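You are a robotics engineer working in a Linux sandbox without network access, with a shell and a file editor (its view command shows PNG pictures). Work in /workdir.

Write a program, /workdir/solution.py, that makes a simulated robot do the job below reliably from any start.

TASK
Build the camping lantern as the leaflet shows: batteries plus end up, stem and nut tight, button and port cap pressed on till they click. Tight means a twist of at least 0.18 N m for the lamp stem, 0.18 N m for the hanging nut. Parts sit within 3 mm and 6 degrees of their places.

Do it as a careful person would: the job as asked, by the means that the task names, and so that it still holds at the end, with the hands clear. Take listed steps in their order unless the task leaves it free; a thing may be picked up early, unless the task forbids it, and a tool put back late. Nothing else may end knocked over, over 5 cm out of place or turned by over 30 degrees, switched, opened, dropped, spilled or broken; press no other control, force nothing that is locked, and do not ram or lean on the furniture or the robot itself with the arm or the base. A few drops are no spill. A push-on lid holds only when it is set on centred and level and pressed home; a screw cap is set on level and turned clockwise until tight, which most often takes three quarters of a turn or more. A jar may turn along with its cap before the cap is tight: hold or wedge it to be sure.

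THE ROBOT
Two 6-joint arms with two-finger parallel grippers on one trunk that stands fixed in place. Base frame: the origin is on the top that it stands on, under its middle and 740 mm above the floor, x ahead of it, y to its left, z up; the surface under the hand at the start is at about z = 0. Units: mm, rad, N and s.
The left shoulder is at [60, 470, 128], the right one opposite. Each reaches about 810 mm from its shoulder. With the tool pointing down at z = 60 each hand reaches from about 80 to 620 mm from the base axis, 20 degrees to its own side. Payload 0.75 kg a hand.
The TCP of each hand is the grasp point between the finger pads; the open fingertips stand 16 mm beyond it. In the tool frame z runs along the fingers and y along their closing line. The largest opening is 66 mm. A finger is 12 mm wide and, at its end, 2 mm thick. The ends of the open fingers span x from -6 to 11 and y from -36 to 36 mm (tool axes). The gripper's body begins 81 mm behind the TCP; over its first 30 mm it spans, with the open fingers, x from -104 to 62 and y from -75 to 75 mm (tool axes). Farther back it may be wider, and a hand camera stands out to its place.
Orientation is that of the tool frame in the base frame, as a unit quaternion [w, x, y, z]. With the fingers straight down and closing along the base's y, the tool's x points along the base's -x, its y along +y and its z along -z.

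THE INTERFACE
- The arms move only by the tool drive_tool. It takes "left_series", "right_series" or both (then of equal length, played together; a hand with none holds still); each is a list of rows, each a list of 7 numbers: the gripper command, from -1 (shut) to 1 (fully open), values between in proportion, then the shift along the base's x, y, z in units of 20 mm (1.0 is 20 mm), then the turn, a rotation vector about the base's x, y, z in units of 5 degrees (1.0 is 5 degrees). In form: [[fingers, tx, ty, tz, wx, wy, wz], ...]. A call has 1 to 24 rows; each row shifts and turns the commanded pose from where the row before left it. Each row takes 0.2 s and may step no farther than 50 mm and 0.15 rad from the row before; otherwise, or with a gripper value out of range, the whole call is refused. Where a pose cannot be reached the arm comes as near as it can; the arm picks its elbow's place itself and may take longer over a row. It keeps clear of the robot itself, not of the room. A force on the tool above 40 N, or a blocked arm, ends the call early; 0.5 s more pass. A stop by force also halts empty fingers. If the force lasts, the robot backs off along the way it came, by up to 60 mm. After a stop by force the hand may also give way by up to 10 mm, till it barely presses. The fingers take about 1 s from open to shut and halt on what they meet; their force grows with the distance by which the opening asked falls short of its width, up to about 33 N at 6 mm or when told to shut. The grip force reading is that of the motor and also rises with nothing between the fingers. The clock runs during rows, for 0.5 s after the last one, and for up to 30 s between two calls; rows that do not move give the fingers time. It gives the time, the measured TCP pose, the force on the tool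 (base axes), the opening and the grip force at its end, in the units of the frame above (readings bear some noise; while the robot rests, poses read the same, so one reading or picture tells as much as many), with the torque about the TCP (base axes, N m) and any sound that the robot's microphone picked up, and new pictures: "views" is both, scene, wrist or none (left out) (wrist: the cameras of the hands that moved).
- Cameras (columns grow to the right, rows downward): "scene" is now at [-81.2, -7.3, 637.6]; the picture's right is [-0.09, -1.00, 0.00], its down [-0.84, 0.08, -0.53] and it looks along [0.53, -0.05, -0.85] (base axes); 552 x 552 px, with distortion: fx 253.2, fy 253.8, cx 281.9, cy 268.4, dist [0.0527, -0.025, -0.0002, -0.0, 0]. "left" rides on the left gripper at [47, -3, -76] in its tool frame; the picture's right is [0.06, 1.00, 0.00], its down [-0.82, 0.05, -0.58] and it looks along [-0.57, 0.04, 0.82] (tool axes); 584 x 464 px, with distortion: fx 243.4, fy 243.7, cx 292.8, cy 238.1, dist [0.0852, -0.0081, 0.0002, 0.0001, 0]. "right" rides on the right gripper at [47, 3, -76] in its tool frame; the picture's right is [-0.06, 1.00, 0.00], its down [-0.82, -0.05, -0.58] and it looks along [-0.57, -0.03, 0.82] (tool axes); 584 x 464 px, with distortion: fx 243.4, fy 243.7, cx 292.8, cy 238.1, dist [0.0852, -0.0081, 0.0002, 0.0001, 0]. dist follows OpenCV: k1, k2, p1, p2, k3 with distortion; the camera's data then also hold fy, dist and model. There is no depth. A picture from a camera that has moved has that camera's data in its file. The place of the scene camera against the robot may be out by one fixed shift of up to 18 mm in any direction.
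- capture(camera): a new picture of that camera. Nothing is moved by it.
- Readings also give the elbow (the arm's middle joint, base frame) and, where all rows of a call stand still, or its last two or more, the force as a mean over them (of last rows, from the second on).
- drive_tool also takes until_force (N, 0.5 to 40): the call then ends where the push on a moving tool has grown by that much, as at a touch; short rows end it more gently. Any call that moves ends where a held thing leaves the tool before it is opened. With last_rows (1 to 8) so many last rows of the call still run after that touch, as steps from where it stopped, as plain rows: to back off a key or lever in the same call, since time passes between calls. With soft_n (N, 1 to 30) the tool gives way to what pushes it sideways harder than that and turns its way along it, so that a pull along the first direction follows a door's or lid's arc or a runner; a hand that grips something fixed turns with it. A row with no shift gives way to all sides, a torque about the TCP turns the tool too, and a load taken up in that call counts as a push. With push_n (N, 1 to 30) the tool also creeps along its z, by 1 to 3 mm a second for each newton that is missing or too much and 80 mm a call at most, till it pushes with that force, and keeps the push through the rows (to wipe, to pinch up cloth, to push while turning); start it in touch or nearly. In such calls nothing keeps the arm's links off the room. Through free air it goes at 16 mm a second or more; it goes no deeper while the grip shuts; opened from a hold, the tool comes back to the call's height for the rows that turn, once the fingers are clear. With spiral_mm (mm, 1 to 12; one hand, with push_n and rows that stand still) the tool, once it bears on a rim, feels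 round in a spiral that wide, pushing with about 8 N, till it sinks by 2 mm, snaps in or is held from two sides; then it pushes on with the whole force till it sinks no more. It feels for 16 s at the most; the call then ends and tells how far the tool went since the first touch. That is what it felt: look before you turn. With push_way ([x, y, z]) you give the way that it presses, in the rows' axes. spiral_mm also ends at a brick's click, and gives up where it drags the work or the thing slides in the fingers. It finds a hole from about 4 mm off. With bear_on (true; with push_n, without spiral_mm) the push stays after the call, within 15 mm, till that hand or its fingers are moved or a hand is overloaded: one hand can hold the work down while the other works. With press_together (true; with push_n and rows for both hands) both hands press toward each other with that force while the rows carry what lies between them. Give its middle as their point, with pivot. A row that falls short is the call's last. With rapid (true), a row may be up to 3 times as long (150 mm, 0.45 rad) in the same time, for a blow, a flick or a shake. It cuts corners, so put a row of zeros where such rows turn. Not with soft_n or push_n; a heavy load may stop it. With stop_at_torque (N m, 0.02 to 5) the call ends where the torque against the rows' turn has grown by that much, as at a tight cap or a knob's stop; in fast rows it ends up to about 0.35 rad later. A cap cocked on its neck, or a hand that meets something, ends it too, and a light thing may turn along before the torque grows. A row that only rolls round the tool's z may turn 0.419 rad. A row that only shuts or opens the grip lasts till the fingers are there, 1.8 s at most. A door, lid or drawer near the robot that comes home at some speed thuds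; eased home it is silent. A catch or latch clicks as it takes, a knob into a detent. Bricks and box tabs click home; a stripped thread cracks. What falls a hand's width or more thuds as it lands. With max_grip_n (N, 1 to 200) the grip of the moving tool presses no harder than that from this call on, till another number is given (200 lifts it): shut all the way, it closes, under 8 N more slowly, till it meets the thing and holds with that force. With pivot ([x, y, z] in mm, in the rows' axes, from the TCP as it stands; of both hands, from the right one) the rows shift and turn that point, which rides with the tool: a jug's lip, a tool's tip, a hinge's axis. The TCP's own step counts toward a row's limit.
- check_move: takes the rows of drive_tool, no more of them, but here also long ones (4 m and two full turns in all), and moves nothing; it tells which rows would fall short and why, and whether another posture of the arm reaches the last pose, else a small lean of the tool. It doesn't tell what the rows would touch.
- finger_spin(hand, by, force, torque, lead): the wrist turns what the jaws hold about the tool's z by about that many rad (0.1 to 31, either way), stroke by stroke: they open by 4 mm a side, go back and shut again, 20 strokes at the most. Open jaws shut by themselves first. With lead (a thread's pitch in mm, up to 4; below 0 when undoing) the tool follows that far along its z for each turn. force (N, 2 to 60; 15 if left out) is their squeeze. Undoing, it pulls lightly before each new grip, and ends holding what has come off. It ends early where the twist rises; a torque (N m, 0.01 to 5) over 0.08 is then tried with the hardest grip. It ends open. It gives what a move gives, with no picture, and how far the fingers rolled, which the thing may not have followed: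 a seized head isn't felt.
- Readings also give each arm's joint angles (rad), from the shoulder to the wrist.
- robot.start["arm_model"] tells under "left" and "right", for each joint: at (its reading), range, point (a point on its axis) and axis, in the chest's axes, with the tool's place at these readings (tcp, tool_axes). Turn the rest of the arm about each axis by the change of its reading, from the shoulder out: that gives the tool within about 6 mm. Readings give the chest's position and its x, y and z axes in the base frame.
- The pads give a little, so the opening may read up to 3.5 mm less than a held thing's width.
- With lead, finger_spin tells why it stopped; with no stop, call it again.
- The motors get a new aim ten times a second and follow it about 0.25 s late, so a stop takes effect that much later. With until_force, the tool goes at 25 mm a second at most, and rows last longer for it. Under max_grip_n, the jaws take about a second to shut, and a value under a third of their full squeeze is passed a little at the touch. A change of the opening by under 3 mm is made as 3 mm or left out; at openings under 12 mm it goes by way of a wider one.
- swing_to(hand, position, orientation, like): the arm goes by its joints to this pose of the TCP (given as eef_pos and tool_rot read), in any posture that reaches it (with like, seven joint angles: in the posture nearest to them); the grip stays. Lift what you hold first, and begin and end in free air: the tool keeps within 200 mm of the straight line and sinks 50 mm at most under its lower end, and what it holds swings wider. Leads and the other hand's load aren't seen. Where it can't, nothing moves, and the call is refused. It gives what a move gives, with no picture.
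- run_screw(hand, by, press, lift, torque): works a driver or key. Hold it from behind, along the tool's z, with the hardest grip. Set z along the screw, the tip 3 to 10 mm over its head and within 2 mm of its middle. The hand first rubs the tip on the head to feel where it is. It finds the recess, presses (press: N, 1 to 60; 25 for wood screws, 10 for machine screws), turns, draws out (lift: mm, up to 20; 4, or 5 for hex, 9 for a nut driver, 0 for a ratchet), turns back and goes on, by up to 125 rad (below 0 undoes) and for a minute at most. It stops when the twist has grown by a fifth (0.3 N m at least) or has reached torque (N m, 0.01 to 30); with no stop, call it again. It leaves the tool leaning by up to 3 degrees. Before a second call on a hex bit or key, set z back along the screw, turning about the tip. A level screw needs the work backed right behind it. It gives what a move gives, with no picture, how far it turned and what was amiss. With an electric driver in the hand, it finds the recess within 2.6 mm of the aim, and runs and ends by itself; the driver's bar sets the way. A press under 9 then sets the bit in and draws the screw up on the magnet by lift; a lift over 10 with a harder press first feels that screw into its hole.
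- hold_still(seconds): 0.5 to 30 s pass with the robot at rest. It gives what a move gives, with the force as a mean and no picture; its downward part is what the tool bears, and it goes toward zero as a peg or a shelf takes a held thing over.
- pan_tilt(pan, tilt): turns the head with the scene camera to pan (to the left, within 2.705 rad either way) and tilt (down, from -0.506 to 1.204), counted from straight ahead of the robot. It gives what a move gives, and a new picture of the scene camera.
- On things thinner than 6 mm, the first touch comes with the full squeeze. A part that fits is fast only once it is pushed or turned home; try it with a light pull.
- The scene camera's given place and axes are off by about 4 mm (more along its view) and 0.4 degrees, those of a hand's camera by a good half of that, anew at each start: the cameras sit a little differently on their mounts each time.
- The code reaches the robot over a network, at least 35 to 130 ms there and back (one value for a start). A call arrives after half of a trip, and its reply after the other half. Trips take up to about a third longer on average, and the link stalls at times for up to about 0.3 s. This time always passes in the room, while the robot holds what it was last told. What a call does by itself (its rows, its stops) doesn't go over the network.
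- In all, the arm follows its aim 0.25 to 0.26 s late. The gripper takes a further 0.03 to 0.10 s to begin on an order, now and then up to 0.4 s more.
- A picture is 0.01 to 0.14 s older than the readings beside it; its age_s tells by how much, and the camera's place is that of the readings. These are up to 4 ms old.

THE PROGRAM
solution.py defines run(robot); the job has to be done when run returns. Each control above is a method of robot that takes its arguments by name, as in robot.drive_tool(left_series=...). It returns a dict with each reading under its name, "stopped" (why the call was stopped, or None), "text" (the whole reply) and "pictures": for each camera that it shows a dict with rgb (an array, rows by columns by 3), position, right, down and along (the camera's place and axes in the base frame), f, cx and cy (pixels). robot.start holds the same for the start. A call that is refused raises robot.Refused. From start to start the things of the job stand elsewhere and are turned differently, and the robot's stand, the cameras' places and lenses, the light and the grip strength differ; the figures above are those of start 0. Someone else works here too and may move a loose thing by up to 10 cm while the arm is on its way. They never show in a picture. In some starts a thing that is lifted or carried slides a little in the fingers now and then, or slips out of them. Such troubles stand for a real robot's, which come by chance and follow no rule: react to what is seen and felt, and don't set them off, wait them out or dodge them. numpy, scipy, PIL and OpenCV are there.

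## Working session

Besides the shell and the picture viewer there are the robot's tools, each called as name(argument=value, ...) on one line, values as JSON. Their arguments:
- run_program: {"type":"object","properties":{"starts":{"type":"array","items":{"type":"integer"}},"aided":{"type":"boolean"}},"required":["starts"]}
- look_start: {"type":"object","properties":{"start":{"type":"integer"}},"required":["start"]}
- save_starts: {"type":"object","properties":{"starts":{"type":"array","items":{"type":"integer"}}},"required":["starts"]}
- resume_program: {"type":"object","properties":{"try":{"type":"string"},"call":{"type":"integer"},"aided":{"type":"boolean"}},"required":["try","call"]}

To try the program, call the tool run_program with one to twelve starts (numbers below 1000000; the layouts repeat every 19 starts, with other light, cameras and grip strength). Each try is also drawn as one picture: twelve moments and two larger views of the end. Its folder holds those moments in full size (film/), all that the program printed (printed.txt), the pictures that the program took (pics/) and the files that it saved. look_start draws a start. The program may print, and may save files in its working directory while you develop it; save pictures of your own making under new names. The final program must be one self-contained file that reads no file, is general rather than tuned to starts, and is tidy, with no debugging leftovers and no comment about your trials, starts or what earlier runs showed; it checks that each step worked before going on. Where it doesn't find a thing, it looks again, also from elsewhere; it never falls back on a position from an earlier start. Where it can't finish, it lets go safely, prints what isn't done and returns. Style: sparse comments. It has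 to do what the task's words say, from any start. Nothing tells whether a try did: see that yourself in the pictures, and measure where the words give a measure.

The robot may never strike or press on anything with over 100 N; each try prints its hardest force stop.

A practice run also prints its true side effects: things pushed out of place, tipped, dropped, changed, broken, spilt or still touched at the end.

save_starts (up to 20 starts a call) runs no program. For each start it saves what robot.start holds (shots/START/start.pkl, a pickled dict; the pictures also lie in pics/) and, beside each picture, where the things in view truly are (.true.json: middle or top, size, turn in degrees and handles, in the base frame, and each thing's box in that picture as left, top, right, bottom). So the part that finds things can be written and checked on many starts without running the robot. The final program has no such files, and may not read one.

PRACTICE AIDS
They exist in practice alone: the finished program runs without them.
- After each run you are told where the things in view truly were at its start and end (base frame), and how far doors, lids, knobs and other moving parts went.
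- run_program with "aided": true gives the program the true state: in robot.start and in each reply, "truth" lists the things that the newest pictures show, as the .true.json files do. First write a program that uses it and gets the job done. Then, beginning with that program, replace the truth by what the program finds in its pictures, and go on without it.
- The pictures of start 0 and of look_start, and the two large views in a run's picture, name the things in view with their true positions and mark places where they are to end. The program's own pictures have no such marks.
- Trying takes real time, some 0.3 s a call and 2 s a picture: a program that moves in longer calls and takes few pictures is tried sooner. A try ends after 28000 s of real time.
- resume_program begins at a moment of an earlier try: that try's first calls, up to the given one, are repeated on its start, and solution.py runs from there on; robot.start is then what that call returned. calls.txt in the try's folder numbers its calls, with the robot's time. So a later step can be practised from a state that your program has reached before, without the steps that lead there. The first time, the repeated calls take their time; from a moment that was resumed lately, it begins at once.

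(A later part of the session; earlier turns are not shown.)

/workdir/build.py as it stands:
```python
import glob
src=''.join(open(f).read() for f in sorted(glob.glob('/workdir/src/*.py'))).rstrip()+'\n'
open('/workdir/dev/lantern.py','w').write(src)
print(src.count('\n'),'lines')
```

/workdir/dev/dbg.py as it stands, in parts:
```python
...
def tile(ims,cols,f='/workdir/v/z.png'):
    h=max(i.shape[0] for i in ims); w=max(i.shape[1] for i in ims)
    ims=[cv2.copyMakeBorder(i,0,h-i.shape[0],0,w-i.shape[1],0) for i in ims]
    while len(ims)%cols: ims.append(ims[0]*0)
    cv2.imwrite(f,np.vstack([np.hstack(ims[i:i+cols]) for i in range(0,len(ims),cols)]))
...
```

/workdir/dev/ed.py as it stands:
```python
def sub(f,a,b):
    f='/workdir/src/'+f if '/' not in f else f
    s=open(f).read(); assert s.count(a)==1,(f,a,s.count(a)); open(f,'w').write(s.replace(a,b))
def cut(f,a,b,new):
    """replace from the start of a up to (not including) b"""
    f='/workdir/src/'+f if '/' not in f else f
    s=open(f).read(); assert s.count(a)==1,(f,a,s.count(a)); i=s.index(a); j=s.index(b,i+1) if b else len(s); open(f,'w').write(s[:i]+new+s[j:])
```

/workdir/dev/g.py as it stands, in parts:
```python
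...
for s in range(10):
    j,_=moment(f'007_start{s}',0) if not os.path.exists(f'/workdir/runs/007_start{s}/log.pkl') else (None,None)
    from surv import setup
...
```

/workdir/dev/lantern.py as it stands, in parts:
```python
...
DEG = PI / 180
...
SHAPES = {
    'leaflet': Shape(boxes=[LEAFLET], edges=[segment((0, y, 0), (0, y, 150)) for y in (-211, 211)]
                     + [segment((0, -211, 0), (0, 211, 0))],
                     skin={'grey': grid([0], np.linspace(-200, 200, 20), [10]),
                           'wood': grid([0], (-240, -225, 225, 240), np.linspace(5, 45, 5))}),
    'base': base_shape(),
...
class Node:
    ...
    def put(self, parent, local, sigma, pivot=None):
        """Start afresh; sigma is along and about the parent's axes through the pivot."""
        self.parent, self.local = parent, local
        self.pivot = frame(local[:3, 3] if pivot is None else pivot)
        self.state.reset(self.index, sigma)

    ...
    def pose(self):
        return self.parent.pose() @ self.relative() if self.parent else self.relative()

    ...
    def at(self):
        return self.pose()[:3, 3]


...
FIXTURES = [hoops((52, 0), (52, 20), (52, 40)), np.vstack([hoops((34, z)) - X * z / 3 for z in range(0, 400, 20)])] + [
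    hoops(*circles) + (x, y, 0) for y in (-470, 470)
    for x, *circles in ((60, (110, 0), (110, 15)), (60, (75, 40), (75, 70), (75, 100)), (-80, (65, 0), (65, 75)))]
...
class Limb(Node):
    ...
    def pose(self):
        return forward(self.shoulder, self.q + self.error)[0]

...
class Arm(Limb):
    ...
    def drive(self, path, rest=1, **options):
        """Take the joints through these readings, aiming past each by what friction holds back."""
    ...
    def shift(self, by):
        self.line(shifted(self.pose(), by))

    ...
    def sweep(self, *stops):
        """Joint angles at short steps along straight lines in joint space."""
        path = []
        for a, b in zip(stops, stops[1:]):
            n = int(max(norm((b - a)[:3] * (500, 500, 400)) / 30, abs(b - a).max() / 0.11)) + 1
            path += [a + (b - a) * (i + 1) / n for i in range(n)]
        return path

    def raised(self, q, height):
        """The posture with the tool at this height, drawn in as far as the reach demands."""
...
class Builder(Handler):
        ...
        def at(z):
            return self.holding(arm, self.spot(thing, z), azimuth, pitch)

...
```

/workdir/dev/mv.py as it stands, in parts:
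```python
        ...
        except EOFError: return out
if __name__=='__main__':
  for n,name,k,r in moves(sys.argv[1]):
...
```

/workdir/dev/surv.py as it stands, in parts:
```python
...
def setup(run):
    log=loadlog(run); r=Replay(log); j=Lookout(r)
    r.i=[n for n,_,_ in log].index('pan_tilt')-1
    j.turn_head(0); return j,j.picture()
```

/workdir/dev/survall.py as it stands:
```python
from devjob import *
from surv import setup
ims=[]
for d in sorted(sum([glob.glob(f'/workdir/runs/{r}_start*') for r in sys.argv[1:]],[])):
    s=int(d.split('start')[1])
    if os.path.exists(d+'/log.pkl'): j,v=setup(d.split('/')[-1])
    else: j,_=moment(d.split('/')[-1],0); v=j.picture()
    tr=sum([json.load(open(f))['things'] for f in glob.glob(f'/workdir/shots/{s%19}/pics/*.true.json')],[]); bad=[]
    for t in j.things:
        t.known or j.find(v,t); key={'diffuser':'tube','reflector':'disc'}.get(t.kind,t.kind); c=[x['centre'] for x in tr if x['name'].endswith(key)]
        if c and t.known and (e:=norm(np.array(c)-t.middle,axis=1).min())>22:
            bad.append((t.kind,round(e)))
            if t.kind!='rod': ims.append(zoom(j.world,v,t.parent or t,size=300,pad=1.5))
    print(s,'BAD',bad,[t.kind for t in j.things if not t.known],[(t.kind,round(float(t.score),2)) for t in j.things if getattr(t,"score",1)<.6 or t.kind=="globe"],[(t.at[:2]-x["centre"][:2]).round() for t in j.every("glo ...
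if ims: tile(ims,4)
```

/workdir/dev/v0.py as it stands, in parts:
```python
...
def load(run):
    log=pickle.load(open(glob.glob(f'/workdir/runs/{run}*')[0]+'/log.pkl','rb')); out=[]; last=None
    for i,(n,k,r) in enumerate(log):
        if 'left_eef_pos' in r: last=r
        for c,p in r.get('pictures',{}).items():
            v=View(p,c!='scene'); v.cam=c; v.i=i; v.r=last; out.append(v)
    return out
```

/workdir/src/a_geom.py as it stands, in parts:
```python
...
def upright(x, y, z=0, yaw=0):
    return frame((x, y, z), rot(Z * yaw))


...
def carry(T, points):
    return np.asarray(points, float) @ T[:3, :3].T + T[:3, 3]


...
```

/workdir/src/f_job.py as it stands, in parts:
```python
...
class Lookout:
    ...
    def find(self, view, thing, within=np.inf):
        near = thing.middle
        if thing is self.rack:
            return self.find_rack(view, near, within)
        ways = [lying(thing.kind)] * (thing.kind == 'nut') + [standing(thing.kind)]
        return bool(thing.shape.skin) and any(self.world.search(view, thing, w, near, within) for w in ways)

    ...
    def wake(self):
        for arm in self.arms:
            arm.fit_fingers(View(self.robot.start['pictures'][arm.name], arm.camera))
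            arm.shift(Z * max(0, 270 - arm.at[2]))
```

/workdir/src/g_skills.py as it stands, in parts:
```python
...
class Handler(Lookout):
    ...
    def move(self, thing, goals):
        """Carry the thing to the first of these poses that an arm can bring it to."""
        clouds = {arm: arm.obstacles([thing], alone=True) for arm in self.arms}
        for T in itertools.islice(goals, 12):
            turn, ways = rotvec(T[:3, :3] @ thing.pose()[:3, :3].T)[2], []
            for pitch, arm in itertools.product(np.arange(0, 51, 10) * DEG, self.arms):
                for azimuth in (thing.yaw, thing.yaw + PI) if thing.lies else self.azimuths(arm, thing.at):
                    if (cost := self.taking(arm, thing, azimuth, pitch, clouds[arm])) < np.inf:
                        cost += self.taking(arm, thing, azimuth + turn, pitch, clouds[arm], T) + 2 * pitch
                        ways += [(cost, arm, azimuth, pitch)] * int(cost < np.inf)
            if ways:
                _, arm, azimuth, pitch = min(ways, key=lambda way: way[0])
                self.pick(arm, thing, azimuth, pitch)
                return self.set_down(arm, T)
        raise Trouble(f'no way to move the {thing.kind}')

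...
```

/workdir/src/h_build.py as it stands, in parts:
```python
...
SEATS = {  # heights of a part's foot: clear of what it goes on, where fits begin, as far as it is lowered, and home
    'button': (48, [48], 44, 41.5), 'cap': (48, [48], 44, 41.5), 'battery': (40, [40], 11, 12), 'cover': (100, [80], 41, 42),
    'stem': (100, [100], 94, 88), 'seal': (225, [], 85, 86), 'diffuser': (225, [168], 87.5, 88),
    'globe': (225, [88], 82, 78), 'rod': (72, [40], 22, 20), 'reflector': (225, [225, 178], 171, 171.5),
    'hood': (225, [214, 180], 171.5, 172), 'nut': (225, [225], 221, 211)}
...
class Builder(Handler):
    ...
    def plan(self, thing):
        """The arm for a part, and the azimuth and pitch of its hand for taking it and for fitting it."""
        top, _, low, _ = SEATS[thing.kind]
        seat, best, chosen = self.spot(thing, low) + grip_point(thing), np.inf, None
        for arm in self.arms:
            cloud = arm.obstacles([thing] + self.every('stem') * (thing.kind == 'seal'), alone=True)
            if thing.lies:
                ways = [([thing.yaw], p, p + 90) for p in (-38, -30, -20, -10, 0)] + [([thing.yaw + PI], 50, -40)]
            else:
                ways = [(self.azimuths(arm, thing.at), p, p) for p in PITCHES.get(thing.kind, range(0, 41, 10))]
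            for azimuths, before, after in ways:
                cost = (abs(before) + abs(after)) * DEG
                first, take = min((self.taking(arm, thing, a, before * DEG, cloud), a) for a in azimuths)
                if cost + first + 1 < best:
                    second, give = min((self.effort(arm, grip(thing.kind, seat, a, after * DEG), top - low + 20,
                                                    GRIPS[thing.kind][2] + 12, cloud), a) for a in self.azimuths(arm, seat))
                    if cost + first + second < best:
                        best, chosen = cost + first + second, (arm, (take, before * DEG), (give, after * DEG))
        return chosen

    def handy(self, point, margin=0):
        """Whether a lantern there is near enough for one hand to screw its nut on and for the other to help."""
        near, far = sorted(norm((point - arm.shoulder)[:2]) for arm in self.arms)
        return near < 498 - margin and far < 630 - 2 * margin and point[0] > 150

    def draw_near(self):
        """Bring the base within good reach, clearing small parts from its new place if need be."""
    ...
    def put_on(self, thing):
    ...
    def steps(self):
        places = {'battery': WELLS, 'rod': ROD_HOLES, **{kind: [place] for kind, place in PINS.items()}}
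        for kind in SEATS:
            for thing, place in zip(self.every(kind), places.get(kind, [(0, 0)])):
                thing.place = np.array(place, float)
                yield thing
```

run_program(starts=[10,11,12,13,14,15,16,17,18])

```text
start 10: the program ran to its end; ended at 17 s after 7 calls; force stops 0; side effects: none; picture: runs/035_start10/film.png
truly, at the start (base frame, mm): lantern base middle [307.0, -18.0, 50.0], turned -108.0 degrees; large battery middle [133.0, 95.0, 25.0], turned 69.0 degrees; guard rod middle [218.0, 299.0, 88.0], turned -94.0 degrees; large battery middle [206.0, 371.0, 25.0], turned -41.0 degrees; guard rod middle [260.0, 296.0, 88.0], turned -94.0 degrees; large battery middle [346.0, 420.0, 25.0], turned 15.0 degrees; guard rod middle [303.0, 293.0, 88.0], turned -94.0 degrees; large battery middle [229.0, -137.0, 25.0], turned 103.0 degrees; guard rod middle [346.0, 289.0, 88.0], turned -94.0 degrees; battery cover middle [355.0, 178.0, 23.0], turned -93.0 degrees; diffuser tube middle [112.0, 275.0, 37.0], turned 37.0 degrees; globe seal middle [78.0, -239.0, 4.0], turned 20.0 degrees; lantern globe middle [385.0, -198.0, 50.0], turned -91.0 degrees; reflector disc middle [265.0, -240.0, 12.0], turned -83.0 degrees; lantern hood middle [491.0, -358.0, 20.0], turned -19.0 degrees; lamp stem middle [402.0, 285.0, 76.0], turned -94.0 degrees
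truly, at the end (base frame, mm): lantern base middle [307.0, -18.0, 50.0], turned -108.0 degrees; large battery middle [133.0, 95.0, 25.0], turned 69.0 degrees; guard rod middle [218.0, 299.0, 88.0], turned -94.0 degrees; large battery middle [206.0, 371.0, 25.0], turned -41.0 degrees; guard rod middle [260.0, 296.0, 88.0], turned -94.0 degrees; large battery middle [346.0, 420.0, 25.0], turned 15.0 degrees; guard rod middle [303.0, 293.0, 88.0], turned -94.0 degrees; large battery middle [229.0, -137.0, 25.0], turned 103.0 degrees; guard rod middle [346.0, 289.0, 88.0], turned -94.0 degrees; battery cover middle [355.0, 178.0, 23.0], turned -93.0 degrees; diffuser tube middle [112.0, 275.0, 37.0], turned 37.0 degrees; globe seal middle [78.0, -239.0, 4.0], turned 20.0 degrees; lantern globe middle [385.0, -198.0, 50.0], turned -91.0 degrees; reflector disc middle [265.0, -240.0, 12.0], turned -83.0 degrees; lantern hood middle [491.0, -358.0, 20.0], turned -19.0 degrees; lamp stem middle [402.0, 285.0, 76.0], turned -94.0 degrees
[]
MARK 7

start 11: the program ran to its end; ended at 18 s after 7 calls; force stops 0; side effects: none; picture: runs/035_start11/film.png
truly, at the start (base frame, mm): lantern base middle [276.0, 39.0, 50.0], turned -92.0 degrees; large battery middle [103.0, 78.0, 25.0], turned -3.0 degrees; guard rod middle [235.0, 314.0, 88.0], turned -87.0 degrees; large battery middle [360.0, 132.0, 25.0], turned 152.0 degrees; guard rod middle [278.0, 316.0, 88.0], turned -87.0 degrees; large battery middle [90.0, 211.0, 25.0], turned -104.0 degrees; guard rod middle [321.0, 319.0, 88.0], turned -87.0 degrees; large battery middle [171.0, 190.0, 25.0], turned 71.0 degrees; guard rod middle [363.0, 321.0, 88.0], turned -87.0 degrees; battery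 cover middle [360.0, 217.0, 23.0], turned -87.0 degrees; diffuser tube middle [312.0, 525.0, 37.0], turned 55.0 degrees; globe seal middle [357.0, -179.0, 4.0], turned 167.0 degrees; lantern globe middle [488.0, -241.0, 50.0], turned 155.0 degrees; reflector disc middle [218.0, -136.0, 12.0], turned -125.0 degrees; lantern hood middle [305.0, -424.0, 20.0], turned -29.0 degrees; lamp stem middle [419.0, 324.0, 76.0], turned -87.0 degrees
truly, at the end (base frame, mm): lantern base middle [276.0, 39.0, 50.0], turned -92.0 degrees; large battery middle [103.0, 78.0, 25.0], turned -3.0 degrees; guard rod middle [235.0, 314.0, 88.0], turned -87.0 degrees; large battery middle [360.0, 132.0, 25.0], turned 152.0 degrees; guard rod middle [278.0, 316.0, 88.0], turned -87.0 degrees; large battery middle [90.0, 211.0, 25.0], turned -104.0 degrees; guard rod middle [321.0, 319.0, 88.0], turned -87.0 degrees; large battery middle [171.0, 190.0, 25.0], turned 71.0 degrees; guard rod middle [363.0, 321.0, 88.0], turned -87.0 degrees; battery cover middle [360.0, 217.0, 23.0], turned -87.0 degrees; diffuser tube middle [312.0, 525.0, 37.0], turned 55.0 degrees; globe seal middle [357.0, -179.0, 4.0], turned 167.0 degrees; lantern globe middle [488.0, -241.0, 50.0], turned 155.0 degrees; reflector disc middle [218.0, -136.0, 12.0], turned -125.0 degrees; lantern hood middle [305.0, -424.0, 20.0], turned -29.0 degrees; lamp stem middle [419.0, 324.0, 76.0], turned -87.0 degrees
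[]
MARK 7

start 12: the program ran to its end; ended at 3 s after 2 calls; force stops 0; side effects: none; picture: runs/035_start12/film.png
truly, at the start (base frame, mm): lantern base middle [304.0, 72.0, 50.0], turned -94.0 degrees; large battery middle [300.0, 296.0, 25.0], turned 168.0 degrees; guard rod middle [262.0, 421.0, 88.0], turned -94.0 degrees; large battery middle [362.0, 504.0, 25.0], turned 140.0 degrees; guard rod middle [305.0, 418.0, 88.0], turned -94.0 degrees; large battery middle [213.0, 551.0, 25.0], turned 15.0 degrees; guard rod middle [348.0, 415.0, 88.0], turned -94.0 degrees; large battery middle [142.0, 216.0, 25.0], turned -42.0 degrees; guard rod middle [391.0, 412.0, 88.0], turned -94.0 degrees; battery cover middle [417.0, 246.0, 23.0], turned -95.0 degrees; diffuser tube middle [425.0, 339.0, 37.0], turned 37.0 degrees; globe seal middle [104.0, -50.0, 4.0], turned 115.0 degrees; lantern globe middle [435.0, -148.0, 50.0], turned -84.0 degrees; reflector disc middle [300.0, -85.0, 12.0], turned -177.0 degrees; lantern hood middle [360.0, -291.0, 20.0], turned 105.0 degrees; lamp stem middle [447.0, 409.0, 76.0], turned -94.0 degrees
truly, at the end (base frame, mm): lantern base middle [304.0, 72.0, 50.0], turned -94.0 degrees; large battery middle [300.0, 296.0, 25.0], turned 168.0 degrees; guard rod middle [262.0, 421.0, 88.0], turned -94.0 degrees; large battery middle [362.0, 504.0, 25.0], turned 140.0 degrees; guard rod middle [305.0, 418.0, 88.0], turned -94.0 degrees; large battery middle [213.0, 551.0, 25.0], turned 15.0 degrees; guard rod middle [348.0, 415.0, 88.0], turned -94.0 degrees; large battery middle [142.0, 216.0, 25.0], turned -42.0 degrees; guard rod middle [391.0, 412.0, 88.0], turned -94.0 degrees;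 battery cover middle [417.0, 246.0, 23.0], turned -95.0 degrees; diffuser tube middle [425.0, 339.0, 37.0], turned 37.0 degrees; globe seal middle [104.0, -50.0, 4.0], turned 115.0 degrees; lantern globe middle [435.0, -148.0, 50.0], turned -84.0 degrees; reflector disc middle [300.0, -85.0, 12.0], turned -177.0 degrees; lantern hood middle [360.0, -291.0, 20.0], turned 105.0 degrees; lamp stem middle [447.0, 409.0, 76.0], turned -94.0 degrees
FAILED 2 Trouble('the right arm fell short') [('wake', 1148), ('shift', 931), ('line', 887), ('drive', 872)]
MARK 2

start 13: the program ran to its end; ended at 24 s after 11 calls; force stops 0; side effects: none; picture: runs/035_start13/film.png
truly, at the start (base frame, mm): lantern base middle [411.0, 9.0, 50.0], turned -175.0 degrees; large battery middle [199.0, 99.0, 25.0], turned 117.0 degrees; guard rod middle [275.0, 296.0, 88.0], turned -86.0 degrees; large battery middle [291.0, 440.0, 25.0], turned 150.0 degrees; guard rod middle [318.0, 299.0, 88.0], turned -86.0 degrees; large battery middle [240.0, 230.0, 25.0], turned 170.0 degrees; guard rod middle [361.0, 302.0, 88.0], turned -86.0 degrees; large battery middle [294.0, 205.0, 25.0], turned -165.0 degrees; guard rod middle [404.0, 305.0, 88.0], turned -86.0 degrees; battery cover middle [432.0, 189.0, 23.0], turned 150.0 degrees; diffuser tube middle [121.0, 299.0, 37.0], turned -3.0 degrees; globe seal middle [288.0, -82.0, 4.0], turned -26.0 degrees; lantern globe middle [496.0, -427.0, 50.0], turned 178.0 degrees; reflector disc middle [400.0, -212.0, 12.0], turned -97.0 degrees; lantern hood middle [277.0, -385.0, 20.0], turned 100.0 degrees; lamp stem middle [460.0, 309.0, 76.0], turned -86.0 degrees
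truly, at the end (base frame, mm): lantern base middle [411.0, 9.0, 50.0], turned -175.0 degrees; large battery middle [199.0, 99.0, 25.0], turned 117.0 degrees; guard rod middle [275.0, 296.0, 88.0], turned -86.0 degrees; large battery middle [291.0, 440.0, 25.0], turned 150.0 degrees; guard rod middle [318.0, 299.0, 88.0], turned -86.0 degrees; large battery middle [240.0, 230.0, 25.0], turned 170.0 degrees; guard rod middle [361.0, 302.0, 88.0], turned -86.0 degrees; large battery middle [294.0, 205.0, 25.0], turned -165.0 degrees; guard rod middle [404.0, 305.0, 88.0], turned -86.0 degrees; battery cover middle [432.0, 189.0, 23.0], turned 150.0 degrees; diffuser tube middle [121.0, 299.0, 37.0], turned -3.0 degrees; globe seal middle [288.0, -82.0, 4.0], turned -26.0 degrees; lantern globe middle [496.0, -427.0, 50.0], turned 178.0 degrees; reflector disc middle [400.0, -212.0, 12.0], turned -97.0 degrees; lantern hood middle [277.0, -385.0, 20.0], turned 100.0 degrees; lamp stem middle [460.0, 309.0, 76.0], turned -86.0 degrees
[]
MARK 11

start 14: the program ran to its end; ended at 16 s after 7 calls; force stops 0; side effects: none; picture: runs/035_start14/film.png
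truly, at the start (base frame, mm): lantern base middle [286.0, 9.0, 50.0], turned -83.0 degrees; large battery middle [401.0, -91.0, 25.0], turned 145.0 degrees; guard rod middle [317.0, 355.0, 88.0], turned -82.0 degrees; large battery middle [336.0, -116.0, 25.0], turned -136.0 degrees; guard rod middle [359.0, 361.0, 88.0], turned -82.0 degrees; large battery middle [355.0, 266.0, 25.0], turned 78.0 degrees; guard rod middle [402.0, 368.0, 88.0], turned -82.0 degrees; large battery middle [154.0, 85.0, 25.0], turned 110.0 degrees; guard rod middle [444.0, 374.0, 88.0], turned -82.0 degrees; battery cover middle [376.0, 165.0, 23.0], turned -75.0 degrees; diffuser tube middle [137.0, 241.0, 37.0], turned -7.0 degrees; globe seal middle [237.0, 133.0, 4.0], turned -146.0 degrees; lantern globe middle [473.0, -180.0, 50.0], turned -93.0 degrees; reflector disc middle [346.0, -219.0, 12.0], turned 75.0 degrees; lantern hood middle [581.0, -324.0, 20.0], turned -80.0 degrees; lamp stem middle [500.0, 382.0, 76.0], turned -82.0 degrees
truly, at the end (base frame, mm): lantern base middle [286.0, 9.0, 50.0], turned -83.0 degrees; large battery middle [401.0, -91.0, 25.0], turned 145.0 degrees; guard rod middle [317.0, 355.0, 88.0], turned -82.0 degrees; large battery middle [336.0, -116.0, 25.0], turned -136.0 degrees; guard rod middle [359.0, 361.0, 88.0], turned -82.0 degrees; large battery middle [355.0, 266.0, 25.0], turned 78.0 degrees; guard rod middle [402.0, 368.0, 88.0], turned -82.0 degrees; large battery middle [154.0, 85.0, 25.0], turned 110.0 degrees; guard rod middle [444.0, 374.0, 88.0], turned -82.0 degrees; battery cover middle [376.0, 165.0, 23.0], turned -75.0 degrees; diffuser tube middle [137.0, 241.0, 37.0], turned -7.0 degrees; globe seal middle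 [237.0, 133.0, 4.0], turned -146.0 degrees; lantern globe middle [473.0, -180.0, 50.0], turned -93.0 degrees; reflector disc middle [346.0, -219.0, 12.0], turned 75.0 degrees; lantern hood middle [581.0, -324.0, 20.0], turned -80.0 degrees; lamp stem middle [500.0, 382.0, 76.0], turned -82.0 degrees
[]
MARK 7

start 15: the program ran to its end; ended at 11 s after 6 calls; force stops 0; side effects: none; picture: runs/035_start15/film.png
truly, at the start (base frame, mm): lantern base middle [304.0, 111.0, 50.0], turned -177.0 degrees; large battery middle [101.0, 65.0, 25.0], turned 30.0 degrees; guard rod middle [189.0, 404.0, 88.0], turned -84.0 degrees; large battery middle [444.0, 117.0, 25.0], turned -18.0 degrees; guard rod middle [232.0, 409.0, 88.0], turned -84.0 degrees; large battery middle [166.0, 70.0, 25.0], turned 81.0 degrees; guard rod middle [275.0, 413.0, 88.0], turned -84.0 degrees; large battery middle [490.0, 435.0, 25.0], turned -151.0 degrees; guard rod middle [317.0, 417.0, 88.0], turned -84.0 degrees; battery cover middle [299.0, 285.0, 23.0], turned -44.0 degrees; diffuser tube middle [187.0, 147.0, 37.0], turned 115.0 degrees; globe seal middle [309.0, -125.0, 4.0], turned 66.0 degrees; lantern globe middle [444.0, -77.0, 50.0], turned 11.0 degrees; reflector disc middle [158.0, -221.0, 12.0], turned 62.0 degrees; lantern hood middle [540.0, -244.0, 20.0], turned -161.0 degrees; lamp stem middle [373.0, 423.0, 76.0], turned -84.0 degrees
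truly, at the end (base frame, mm): lantern base middle [304.0, 111.0, 50.0], turned -177.0 degrees; large battery middle [101.0, 65.0, 25.0], turned 30.0 degrees; guard rod middle [189.0, 404.0, 88.0], turned -84.0 degrees; large battery middle [444.0, 117.0, 25.0], turned -18.0 degrees; guard rod middle [232.0, 409.0, 88.0], turned -84.0 degrees; large battery middle [166.0, 70.0, 25.0], turned 81.0 degrees; guard rod middle [275.0, 413.0, 88.0], turned -84.0 degrees; large battery middle [490.0, 435.0, 25.0], turned -151.0 degrees; guard rod middle [317.0, 417.0, 88.0], turned -84.0 degrees; battery cover middle [299.0, 285.0, 23.0], turned -44.0 degrees; diffuser tube middle [187.0, 147.0, 37.0], turned 115.0 degrees; globe seal middle [309.0, -125.0, 4.0], turned 66.0 degrees; lantern globe middle [444.0, -77.0, 50.0], turned 11.0 degrees; reflector disc middle [158.0, -221.0, 12.0], turned 62.0 degrees; lantern hood middle [540.0, -244.0, 20.0], turned -161.0 degrees; lamp stem middle [373.0, 423.0, 76.0], turned -84.0 degrees
[]
MARK 6

start 16: the program ran to its end; ended at 17 s after 7 calls; force stops 0; side effects: none; picture: runs/035_start16/film.png
truly, at the start (base frame, mm): lantern base middle [283.0, 62.0, 50.0], turned -82.0 degrees; large battery middle [400.0, 188.0, 25.0], turned -29.0 degrees; guard rod middle [308.0, 424.0, 88.0], turned -83.0 degrees; large battery middle [226.0, 422.0, 25.0], turned 129.0 degrees; guard rod middle [351.0, 429.0, 88.0], turned -83.0 degrees; large battery middle [113.0, 200.0, 25.0], turned -153.0 degrees; guard rod middle [393.0, 434.0, 88.0], turned -83.0 degrees; large battery middle [344.0, 364.0, 25.0], turned -151.0 degrees; guard rod middle [436.0, 439.0, 88.0], turned -83.0 degrees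; battery cover middle [291.0, 224.0, 23.0], turned -95.0 degrees; diffuser tube middle [201.0, 515.0, 37.0], turned -176.0 degrees; globe seal middle [123.0, -78.0, 4.0], turned 39.0 degrees; lantern globe middle [262.0, -334.0, 50.0], turned 175.0 degrees; reflector disc middle [362.0, -116.0, 12.0], turned -180.0 degrees; lantern hood middle [447.0, -277.0, 20.0], turned -179.0 degrees; lamp stem middle [492.0, 445.0, 76.0], turned -83.0 degrees
truly, at the end (base frame, mm): lantern base middle [283.0, 62.0, 50.0], turned -82.0 degrees; large battery middle [400.0, 188.0, 25.0], turned -29.0 degrees; guard rod middle [308.0, 424.0, 88.0], turned -83.0 degrees; large battery middle [226.0, 422.0, 25.0], turned 129.0 degrees; guard rod middle [351.0, 429.0, 88.0], turned -83.0 degrees; large battery middle [113.0, 200.0, 25.0], turned -153.0 degrees; guard rod middle [393.0, 434.0, 88.0], turned -83.0 degrees; large battery middle [344.0, 364.0, 25.0], turned -151.0 degrees; guard rod middle [436.0, 439.0, 88.0], turned -83.0 degrees; battery cover middle [291.0, 224.0, 23.0], turned -95.0 degrees; diffuser tube middle [201.0, 515.0, 37.0], turned -176.0 degrees; globe seal middle [123.0, -78.0, 4.0], turned 39.0 degrees; lantern globe middle [262.0, -334.0, 50.0], turned 175.0 degrees; reflector disc middle [362.0, -116.0, 12.0], turned -180.0 degrees; lantern hood middle [447.0, -277.0, 20.0], turned -179.0 degrees; lamp stem middle [492.0, 445.0, 76.0], turned -83.0 degrees
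[]
MARK 7

start 17: the program ran to its end; ended at 16 s after 7 calls; force stops 0; side effects: none; picture: runs/035_start17/film.png
truly, at the start (base frame, mm): lantern base middle [336.0, -120.0, 50.0], turned -90.0 degrees; large battery middle [151.0, 327.0, 25.0], turned -13.0 degrees; guard rod middle [263.0, 248.0, 88.0], turned -92.0 degrees; large battery middle [198.0, 193.0, 25.0], turned 158.0 degrees; guard rod middle [306.0, 246.0, 88.0], turned -92.0 degrees; large battery middle [446.0, 154.0, 25.0], turned -144.0 degrees; guard rod middle [349.0, 245.0, 88.0], turned -92.0 degrees; large battery middle [404.0, 13.0, 25.0], turned 141.0 degrees; guard rod middle [392.0, 243.0, 88.0], turned -92.0 degrees; battery cover middle [305.0, 122.0, 23.0], turned -79.0 degrees; diffuser tube middle [157.0, -36.0, 37.0], turned 56.0 degrees; globe seal middle [170.0, -345.0, 4.0], turned 177.0 degrees; lantern globe middle [407.0, -332.0, 50.0], turned -115.0 degrees; reflector disc middle [273.0, -425.0, 12.0], turned -91.0 degrees; lantern hood middle [581.0, -409.0, 20.0], turned 174.0 degrees; lamp stem middle [448.0, 241.0, 76.0], turned -92.0 degrees
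truly, at the end (base frame, mm): lantern base middle [336.0, -120.0, 50.0], turned -90.0 degrees; large battery middle [151.0, 327.0, 25.0], turned -13.0 degrees; guard rod middle [263.0, 248.0, 88.0], turned -92.0 degrees; large battery middle [198.0, 193.0, 25.0], turned 158.0 degrees; guard rod middle [306.0, 246.0, 88.0], turned -92.0 degrees; large battery middle [446.0, 154.0, 25.0], turned -144.0 degrees; guard rod middle [349.0, 245.0, 88.0], turned -92.0 degrees; large battery middle [404.0, 13.0, 25.0], turned 141.0 degrees; guard rod middle [392.0, 243.0, 88.0], turned -92.0 degrees; battery cover middle [305.0, 122.0, 23.0], turned -79.0 degrees; diffuser tube middle [157.0, -36.0, 37.0], turned 56.0 degrees; globe seal middle [170.0, -345.0, 4.0], turned 177.0 degrees; lantern globe middle [407.0, -332.0, 50.0], turned -115.0 degrees; reflector disc middle [273.0, -425.0, 12.0], turned -91.0 degrees; lantern hood middle [581.0, -409.0, 20.0], turned 174.0 degrees; lamp stem middle [448.0, 241.0, 76.0], turned -92.0 degrees
[]
MARK 7

start 18: the program ran to its end; ended at 18 s after 7 calls; force stops 0; side effects: none; picture: runs/035_start18/film.png
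truly, at the start (base frame, mm): lantern base middle [327.0, -6.0, 50.0], turned -80.0 degrees; large battery middle [325.0, -144.0, 25.0], turned -106.0 degrees; guard rod middle [281.0, 393.0, 88.0], turned -86.0 degrees; large battery middle [587.0, 415.0, 25.0], turned -174.0 degrees; guard rod middle [324.0, 396.0, 88.0], turned -86.0 degrees; large battery middle [453.0, 304.0, 25.0], turned 148.0 degrees; guard rod middle [367.0, 399.0, 88.0], turned -86.0 degrees; large battery middle [340.0, 272.0, 25.0], turned -71.0 degrees; guard rod middle [410.0, 402.0, 88.0], turned -86.0 degrees; battery cover middle [356.0, 164.0, 23.0], turned -137.0 degrees; diffuser tube middle [152.0, 294.0, 37.0], turned 82.0 degrees; globe seal middle [139.0, -194.0, 4.0], turned 108.0 degrees; lantern globe middle [244.0, -397.0, 50.0], turned -149.0 degrees; reflector disc middle [351.0, -228.0, 12.0], turned -99.0 degrees; lantern hood middle [521.0, -370.0, 20.0], turned -69.0 degrees; lamp stem middle [466.0, 406.0, 76.0], turned -86.0 degrees
truly, at the end (base frame, mm): lantern base middle [327.0, -6.0, 50.0], turned -80.0 degrees; large battery middle [325.0, -144.0, 25.0], turned -106.0 degrees; guard rod middle [281.0, 393.0, 88.0], turned -86.0 degrees; large battery middle [587.0, 415.0, 25.0], turned -174.0 degrees; guard rod middle [324.0, 396.0, 88.0], turned -86.0 degrees; large battery middle [453.0, 304.0, 25.0], turned 148.0 degrees; guard rod middle [367.0, 399.0, 88.0], turned -86.0 degrees; large battery middle [340.0, 272.0, 25.0], turned -71.0 degrees; guard rod middle [410.0, 402.0, 88.0], turned -86.0 degrees; battery cover middle [356.0, 164.0, 23.0], turned -137.0 degrees; diffuser tube middle [152.0, 294.0, 37.0], turned 82.0 degrees; globe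 seal middle [139.0, -194.0, 4.0], turned 108.0 degrees; lantern globe middle [244.0, -397.0, 50.0], turned -149.0 degrees; reflector disc middle [351.0, -228.0, 12.0], turned -99.0 degrees; lantern hood middle [521.0, -370.0, 20.0], turned -69.0 degrees; lamp stem middle [466.0, 406.0, 76.0], turned -86.0 degrees
[]
MARK 7
```

```bash
cd /workdir/dev; python - <<'E'
from ed import *
sub('f_job.py',"arm.shift(Z * max(0, 270 - arm.at[2]))","arm.drive(arm.sweep(arm.q, arm.raised(arm.q, 270)))")
E
cd ..; python build.py; cd dev; cat > lay.py <<'E'
"""layout(s): the job after the first survey"""
from devjob import *
def layout(s):
    f=f'/tmp/lay{s}.pkl'
    if not os.path.exists(f):
        if s<10:
            from surv import setup
            j,v=setup(f'007_start{s}'); j.__class__=Dev
            for t in j.things: t.known or j.find(v,t)
        else: j=pickle.load(open(sorted(glob.glob(f'/workdir/runs/03[56]_start{s}/mark*.pkl'))[-1],'rb'))
        pickle.dump(j,open(f,'wb'))
    j=pickle.load(open(f,'rb')); j.__class__=Top
    for t in j.things: t.shape=SHAPES[t.kind]
    return j
def plan_view(j,extra=(),sc=.33):
    im=np.full((int(700*sc),int(1250*sc),3),255,np.uint8); P=lambda p:np.c_[(625-p[:,1])*sc,(660-p[:,0])*sc].astype(np.int32)
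    cols=dict(base=(0,150,0),hood=(0,200,100),cover=(0,200,100),battery=(255,0,0),seal=(0,0,255),button=(0,200,255),cap=(0,0,0),nut=(150,0,150),rack=(0,80,150))
    for f in FIXTURES: cv2.fillConvexPoly(im,cv2.convexHull(P(f)),(200,200,200))
    for t in j.things:
        if t.known: cv2.fillConvexPoly(im,cv2.convexHull(P(carry(t.pose(),t.shape.cloud))),cols.get(t.kind,(140,140,140)))
    for T in extra: cv2.polylines(im,[cv2.convexHull(P(carry(T,j.base.shape.cloud)))],True,(0,0,255))
    im[-1]=0; im[:,-1]=0
    return im
if __name__=='__main__':
    ims=[]
    for s in range(19):
        j=layout(s); im=plan_view(j); cv2.putText(im,'%d %d %d'%(s,*[norm((j.base.at-a.shoulder)[:2]) for a in j.arms]),(4,16),0,.5,(0,0,0)); ims.append(im)
    tile(ims,4)
E
python lay.py; python survall.py 035 2>&1 | cut -c1-150 | tail -12;  python lay.py
```

```text
1554 lines
10 BAD [('cover', 25), ('diffuser', 24), ('battery', 26), ('battery', 28), ('battery', 22)] [] [('rack', 0.55), ('globe', 0.61)] [array([-19.,  -2.])]
11 BAD [] [] [('rack', 0.53), ('globe', 0.57)] [array([  0., -10.])]
Traceback (most recent call last):
  File "/workdir/dev/survall.py", line 7, in <module>
    else: j,_=moment(d.split('/')[-1],0); v=j.picture()
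              ~~~~~~^^^^^^^^^^^^^^^^^^^^
  File "/workdir/dev/devjob.py", line 54, in moment
    j,name,p=pickle.load(open(min(glob.glob(f'/workdir/runs/{run}*/st/*.pkl'),key=lambda f:abs(int(f[-8:-4])-n)),'rb')); p['rgb']=cv2.imdecode(p['rgb'
                              ~~~^^^^^^^^^^^^^^^^^^^^^^^^^^^^^^^^^^^^^^^^^^^^^^^^^^^^^^^^^^^^^^^^^^^^^^^^^^^^^^^
ValueError: min() iterable argument is empty
```

View /workdir/v/z.png

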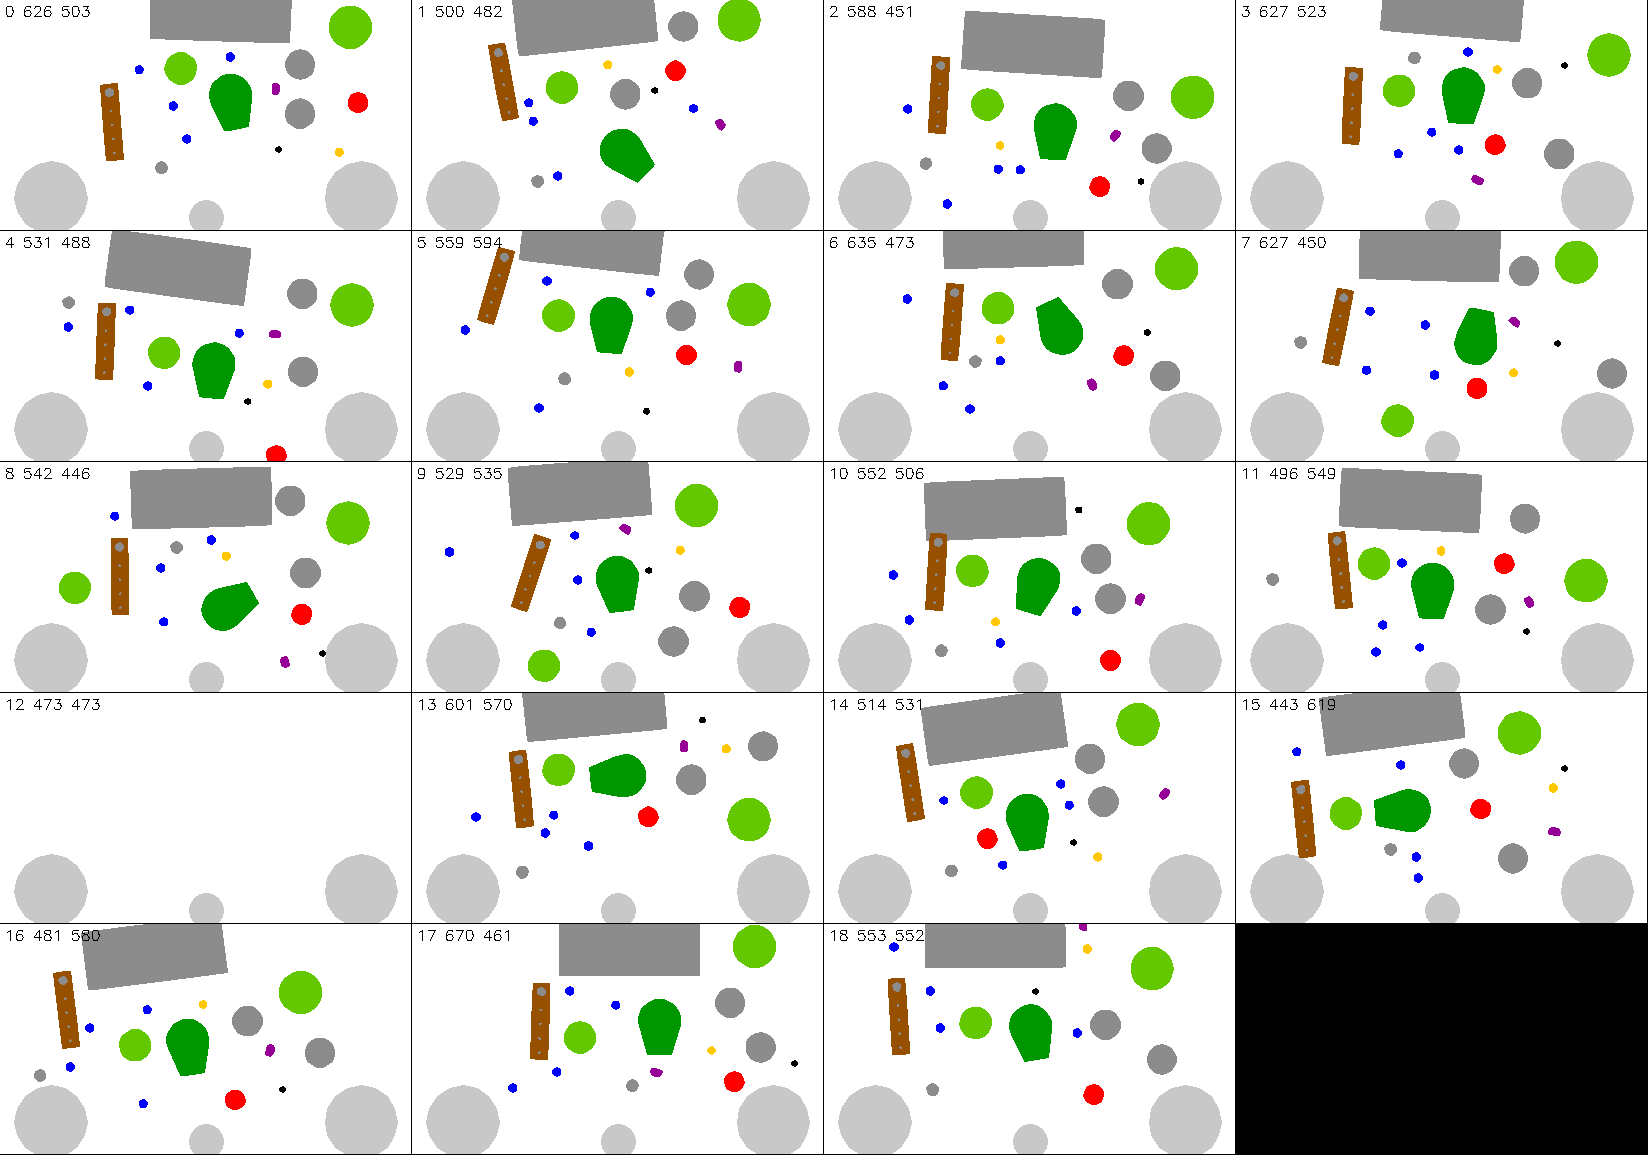

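```bash
cd /workdir/dev; python - <<'E'
from ed import *
sub('h_build.py',"return near < 498 - margin and far < 630 - 2 * margin and point[0] > 150","return near < 492 - margin and far < 560 - margin and point[0] > 160 + margin")
E
cd ..; python build.py; cd dev; cat > g.py <<'E'
from lay import *
class Fake(Top):
    def pick(s,arm,t,*a): s.t=t; s.a=a
    def set_down(s,arm,T): out.append('%s%s%.0f>%s'%(s.t.kind[:3],arm.name[0].upper(),s.a[1]/DEG,T[:2,3].round().astype(int))); s.t.put(None,T,np.zeros(6))
for s in map(int,sys.argv[1:]):
    j=layout(s); j.__class__=Fake; out=[s]; t0=time.time()
    if not j.base.known: continue
    try: j.draw_near()
    except Trouble as e: out.append(e)
    out.append('(%ds)'%(time.time()-t0))
    for t in j.steps():
        p=j.plan(t); out.append(t.kind[:3]+':'+(p[0].name[0]+'%.0f'%(p[1][1]/DEG) if p else 'NONE'))
        t.put(j.base,upright(*t.place,SEATS[t.kind][3]),np.zeros(6))
    print(*out,round(time.time()-t0))
E
(python g.py 0 1 2 3 4 5 6 7 8 9 > /tmp/g1 &  python g.py 10 11 13 14 15 16 17 18 > /tmp/g2; wait); cat /tmp/g1 /tmp/g2
```

```text
1554 lines
0 basR0>[250 -40] (0s) but:r0 cap:r0 bat:r0 bat:r10 bat:l0 bat:r30 cov:l0 ste:l20 sea:r50 dif:r20 glo:r20 rod:l30 rod:l10 rod:l10 rod:l40 ref:r0 hoo:r0 nut:r-30 7
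1 (0s) but:l10 cap:r0 bat:l0 bat:r0 bat:l0 bat:r30 cov:l0 ste:l0 sea:r50 dif:l20 glo:r20 rod:l10 rod:l10 rod:l0 rod:l20 ref:r0 hoo:r10 nut:r-30 7
2 basR0>[250 -40] (0s) but:l0 cap:r0 bat:l10 bat:l0 bat:l20 bat:r0 cov:l0 ste:l20 sea:l50 dif:l30 glo:r20 rod:l30 rod:l10 rod:l10 rod:l30 ref:r0 hoo:r0 nut:NONE 7
3 basR0>[230  40] (0s) but:r0 cap:r0 bat:r0 bat:r10 bat:l0 bat:l30 cov:l0 ste:l0 sea:r50 dif:l10 glo:r30 rod:l10 rod:l0 rod:l10 rod:l0 ref:r20 hoo:r20 nut:r-30 7
4 (0s) but:r0 cap:r0 bat:l0 bat:l0 bat:r0 bat:l40 cov:l0 ste:l0 sea:l50 dif:l20 glo:r20 rod:l20 rod:l10 rod:l10 rod:l40 ref:r0 hoo:r10 nut:r-30 7
5 basL10>[190  60] (0s) but:l0 cap:r0 bat:l0 bat:l0 bat:r10 bat:l30 cov:l0 ste:l10 sea:l50 dif:l0 glo:r30 rod:l0 rod:l0 rod:l10 rod:l0 ref:r20 hoo:r20 nut:r-30 7
6 basR0>[250 -40] (0s) but:l0 cap:r0 bat:l0 bat:l0 bat:l10 bat:l0 cov:l0 ste:l20 sea:r50 dif:r30 glo:r20 rod:l10 rod:l40 rod:l40 rod:l10 ref:r0 hoo:r0 nut:r0 8
7 basR0>[250  40] (0s) but:r0 cap:r0 bat:l0 bat:NONE bat:r30 bat:NONE cov:l0 ste:l0 sea:r50 dif:l10 glo:r30 rod:l10 rod:l0 rod:l10 rod:l0 ref:r20 hoo:r20 nut:r-30 8
8 (0s) but:r0 cap:NONE bat:l0 bat:l20 bat:l0 bat:r40 cov:l0 ste:l20 sea:r50 dif:l30 glo:r10 rod:l10 rod:l10 rod:l30 rod:l40 ref:r0 hoo:r0 nut:r0 7
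9 basL0>[250  40] (0s) but:r0 cap:r0 bat:l0 bat:l0 bat:l0 bat:r30 cov:l0 ste:l0 sea:r50 dif:l10 glo:r30 rod:l0 rod:l10 rod:l10 rod:l10 ref:r20 hoo:r20 nut:NONE 9
10 basR0>[250 -40] (0s) but:l0 cap:r20 bat:l0 bat:l0 bat:r0 bat:r30 cov:l0 ste:l10 sea:r50 dif:l30 glo:r20 rod:l30 rod:l20 rod:l10 rod:l40 ref:r0 hoo:r0 nut:r-10 8
11 basL0>[250  40] (0s) but:l0 cap:r0 bat:l0 bat:l0 bat:l0 bat:r30 cov:l0 ste:l0 sea:l50 dif:l10 glo:r30 rod:l10 rod:l0 rod:l10 rod:l0 ref:l20 hoo:r20 nut:r-30 8
13 seaR0>[ 270 -200] basR10>[250 -40] (1s) but:r0 cap:r0 bat:l0 bat:l10 bat:l0 bat:l20 cov:l0 ste:l20 sea:r50 dif:l30 glo:r20 rod:l30 rod:l30 rod:l10 rod:l10 ref:r0 hoo:r0 nut:r-30 7
14 basR0>[250 -40] (0s) but:r0 cap:r10 bat:r0 bat:r0 bat:l0 bat:l40 cov:l0 ste:l30 sea:l50 dif:l30 glo:r20 rod:l30 rod:l10 rod:l10 rod:l40 ref:r0 hoo:r0 nut:r-30 8
15 basL0>[250  40] (0s) but:r20 cap:r20 bat:l0 bat:l0 bat:l0 bat:l30 cov:l0 ste:l0 sea:r50 dif:l10 glo:r30 rod:l0 rod:l10 rod:l0 rod:l10 ref:r20 hoo:r20 nut:r-30 8
16 basL0>[250  40] (0s) but:l10 cap:r0 bat:l0 bat:l30 bat:l0 bat:l0 cov:l0 ste:l0 sea:r50 dif:l10 glo:r30 rod:l10 rod:l0 rod:l10 rod:l0 ref:r20 hoo:r20 nut:r-10 8
17 basR0>[190  60] (0s) but:r0 cap:r0 bat:l0 bat:l0 bat:l20 bat:l0 cov:l0 ste:l0 sea:r50 dif:l0 glo:r30 rod:l0 rod:l0 rod:l10 rod:l0 ref:r20 hoo:r20 nut:r-30 8
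18 basR10>[250 -40] (0s) but:r20 cap:r10 bat:r0 bat:l0 bat:l0 bat:l40 cov:l0 ste:l20 sea:l50 dif:l30 glo:r20 rod:l30 rod:l10 rod:l10 rod:l40 ref:r0 hoo:r0 nut:NONE 7
```

```bash
cd /workdir/dev; python - <<'E'
from ed import *
sub('h_build.py',"PITCHES.get(thing.kind, range(0, 41, 10))","PITCHES.get(thing.kind, (0, 10, 20, 30, 40, -10, -20))")
sub('g_skills.py',"np.arange(0, 51, 10) * DEG, self.arms","np.arange(-30, 51, 10) * DEG, self.arms")
sub('/workdir/dev/g.py',"""        p=j.plan(t); out""","""        p=j.plan(t)
        for _ in range(3):
            if p: break
            try: j.put_on(t)
            except Trouble as e: out+=[e]*('hard' not in str(e))
            p=j.plan(t)
        out""")
E
cd ..; python build.py; cd dev; (python g.py 2 7 8 > /tmp/g1 &  python g.py 9 18 > /tmp/g2; wait); cat /tmp/g1 /tmp/g2
```

```text
1554 lines
2 basR-20>[250 -40] (1s) but:l0 cap:r0 bat:l10 bat:l-10 bat:l20 bat:r-10 cov:l0 ste:l20 sea:l50 dif:l30 glo:r20 rod:l30 rod:l10 rod:l10 rod:l30 ref:r0 hoo:r0 nutR0>[190  60] nut:l-10 15
7 basR-30>[250  40] (0s) but:r0 cap:r0 bat:l0 batL-30>[130  40] batL-30>[130  40] batL-30>[130  40] bat:NONE bat:r30 no way to move the battery no way to move the battery no way to move the battery bat:NONE cov:l0 ste:l0 sea:r50 dif:l10 glo:r30 rod:l10 rod:l0 rod:l10 rod:l0 ref:r20 hoo:r20 nut:r-30 44
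8 (0s) but:r0 cap:r-10 bat:l0 bat:l20 bat:l0 bat:r40 cov:l0 ste:l20 sea:r50 dif:l30 glo:r10 rod:l10 rod:l10 rod:l30 rod:l40 ref:r0 hoo:r0 nut:r0 10
9 basL-30>[250  40] (1s) but:r0 cap:r0 bat:l0 bat:l0 bat:l0 bat:r30 cov:l0 ste:l0 sea:r50 dif:l10 glo:r30 rod:l0 rod:l10 rod:l10 rod:l10 ref:r20 hoo:r20 nutL20>[130 -60] nut:l0 16
18 basR-30>[250 -40] (0s) but:r20 cap:r10 bat:r0 bat:l0 bat:l0 bat:l40 cov:l0 ste:l-10 sea:l50 dif:l30 glo:r20 rod:l30 rod:l10 rod:l10 rod:l40 ref:r0 hoo:r0 no way to move the nut no way to move the nut no way to move the nut nut:NONE 12
```

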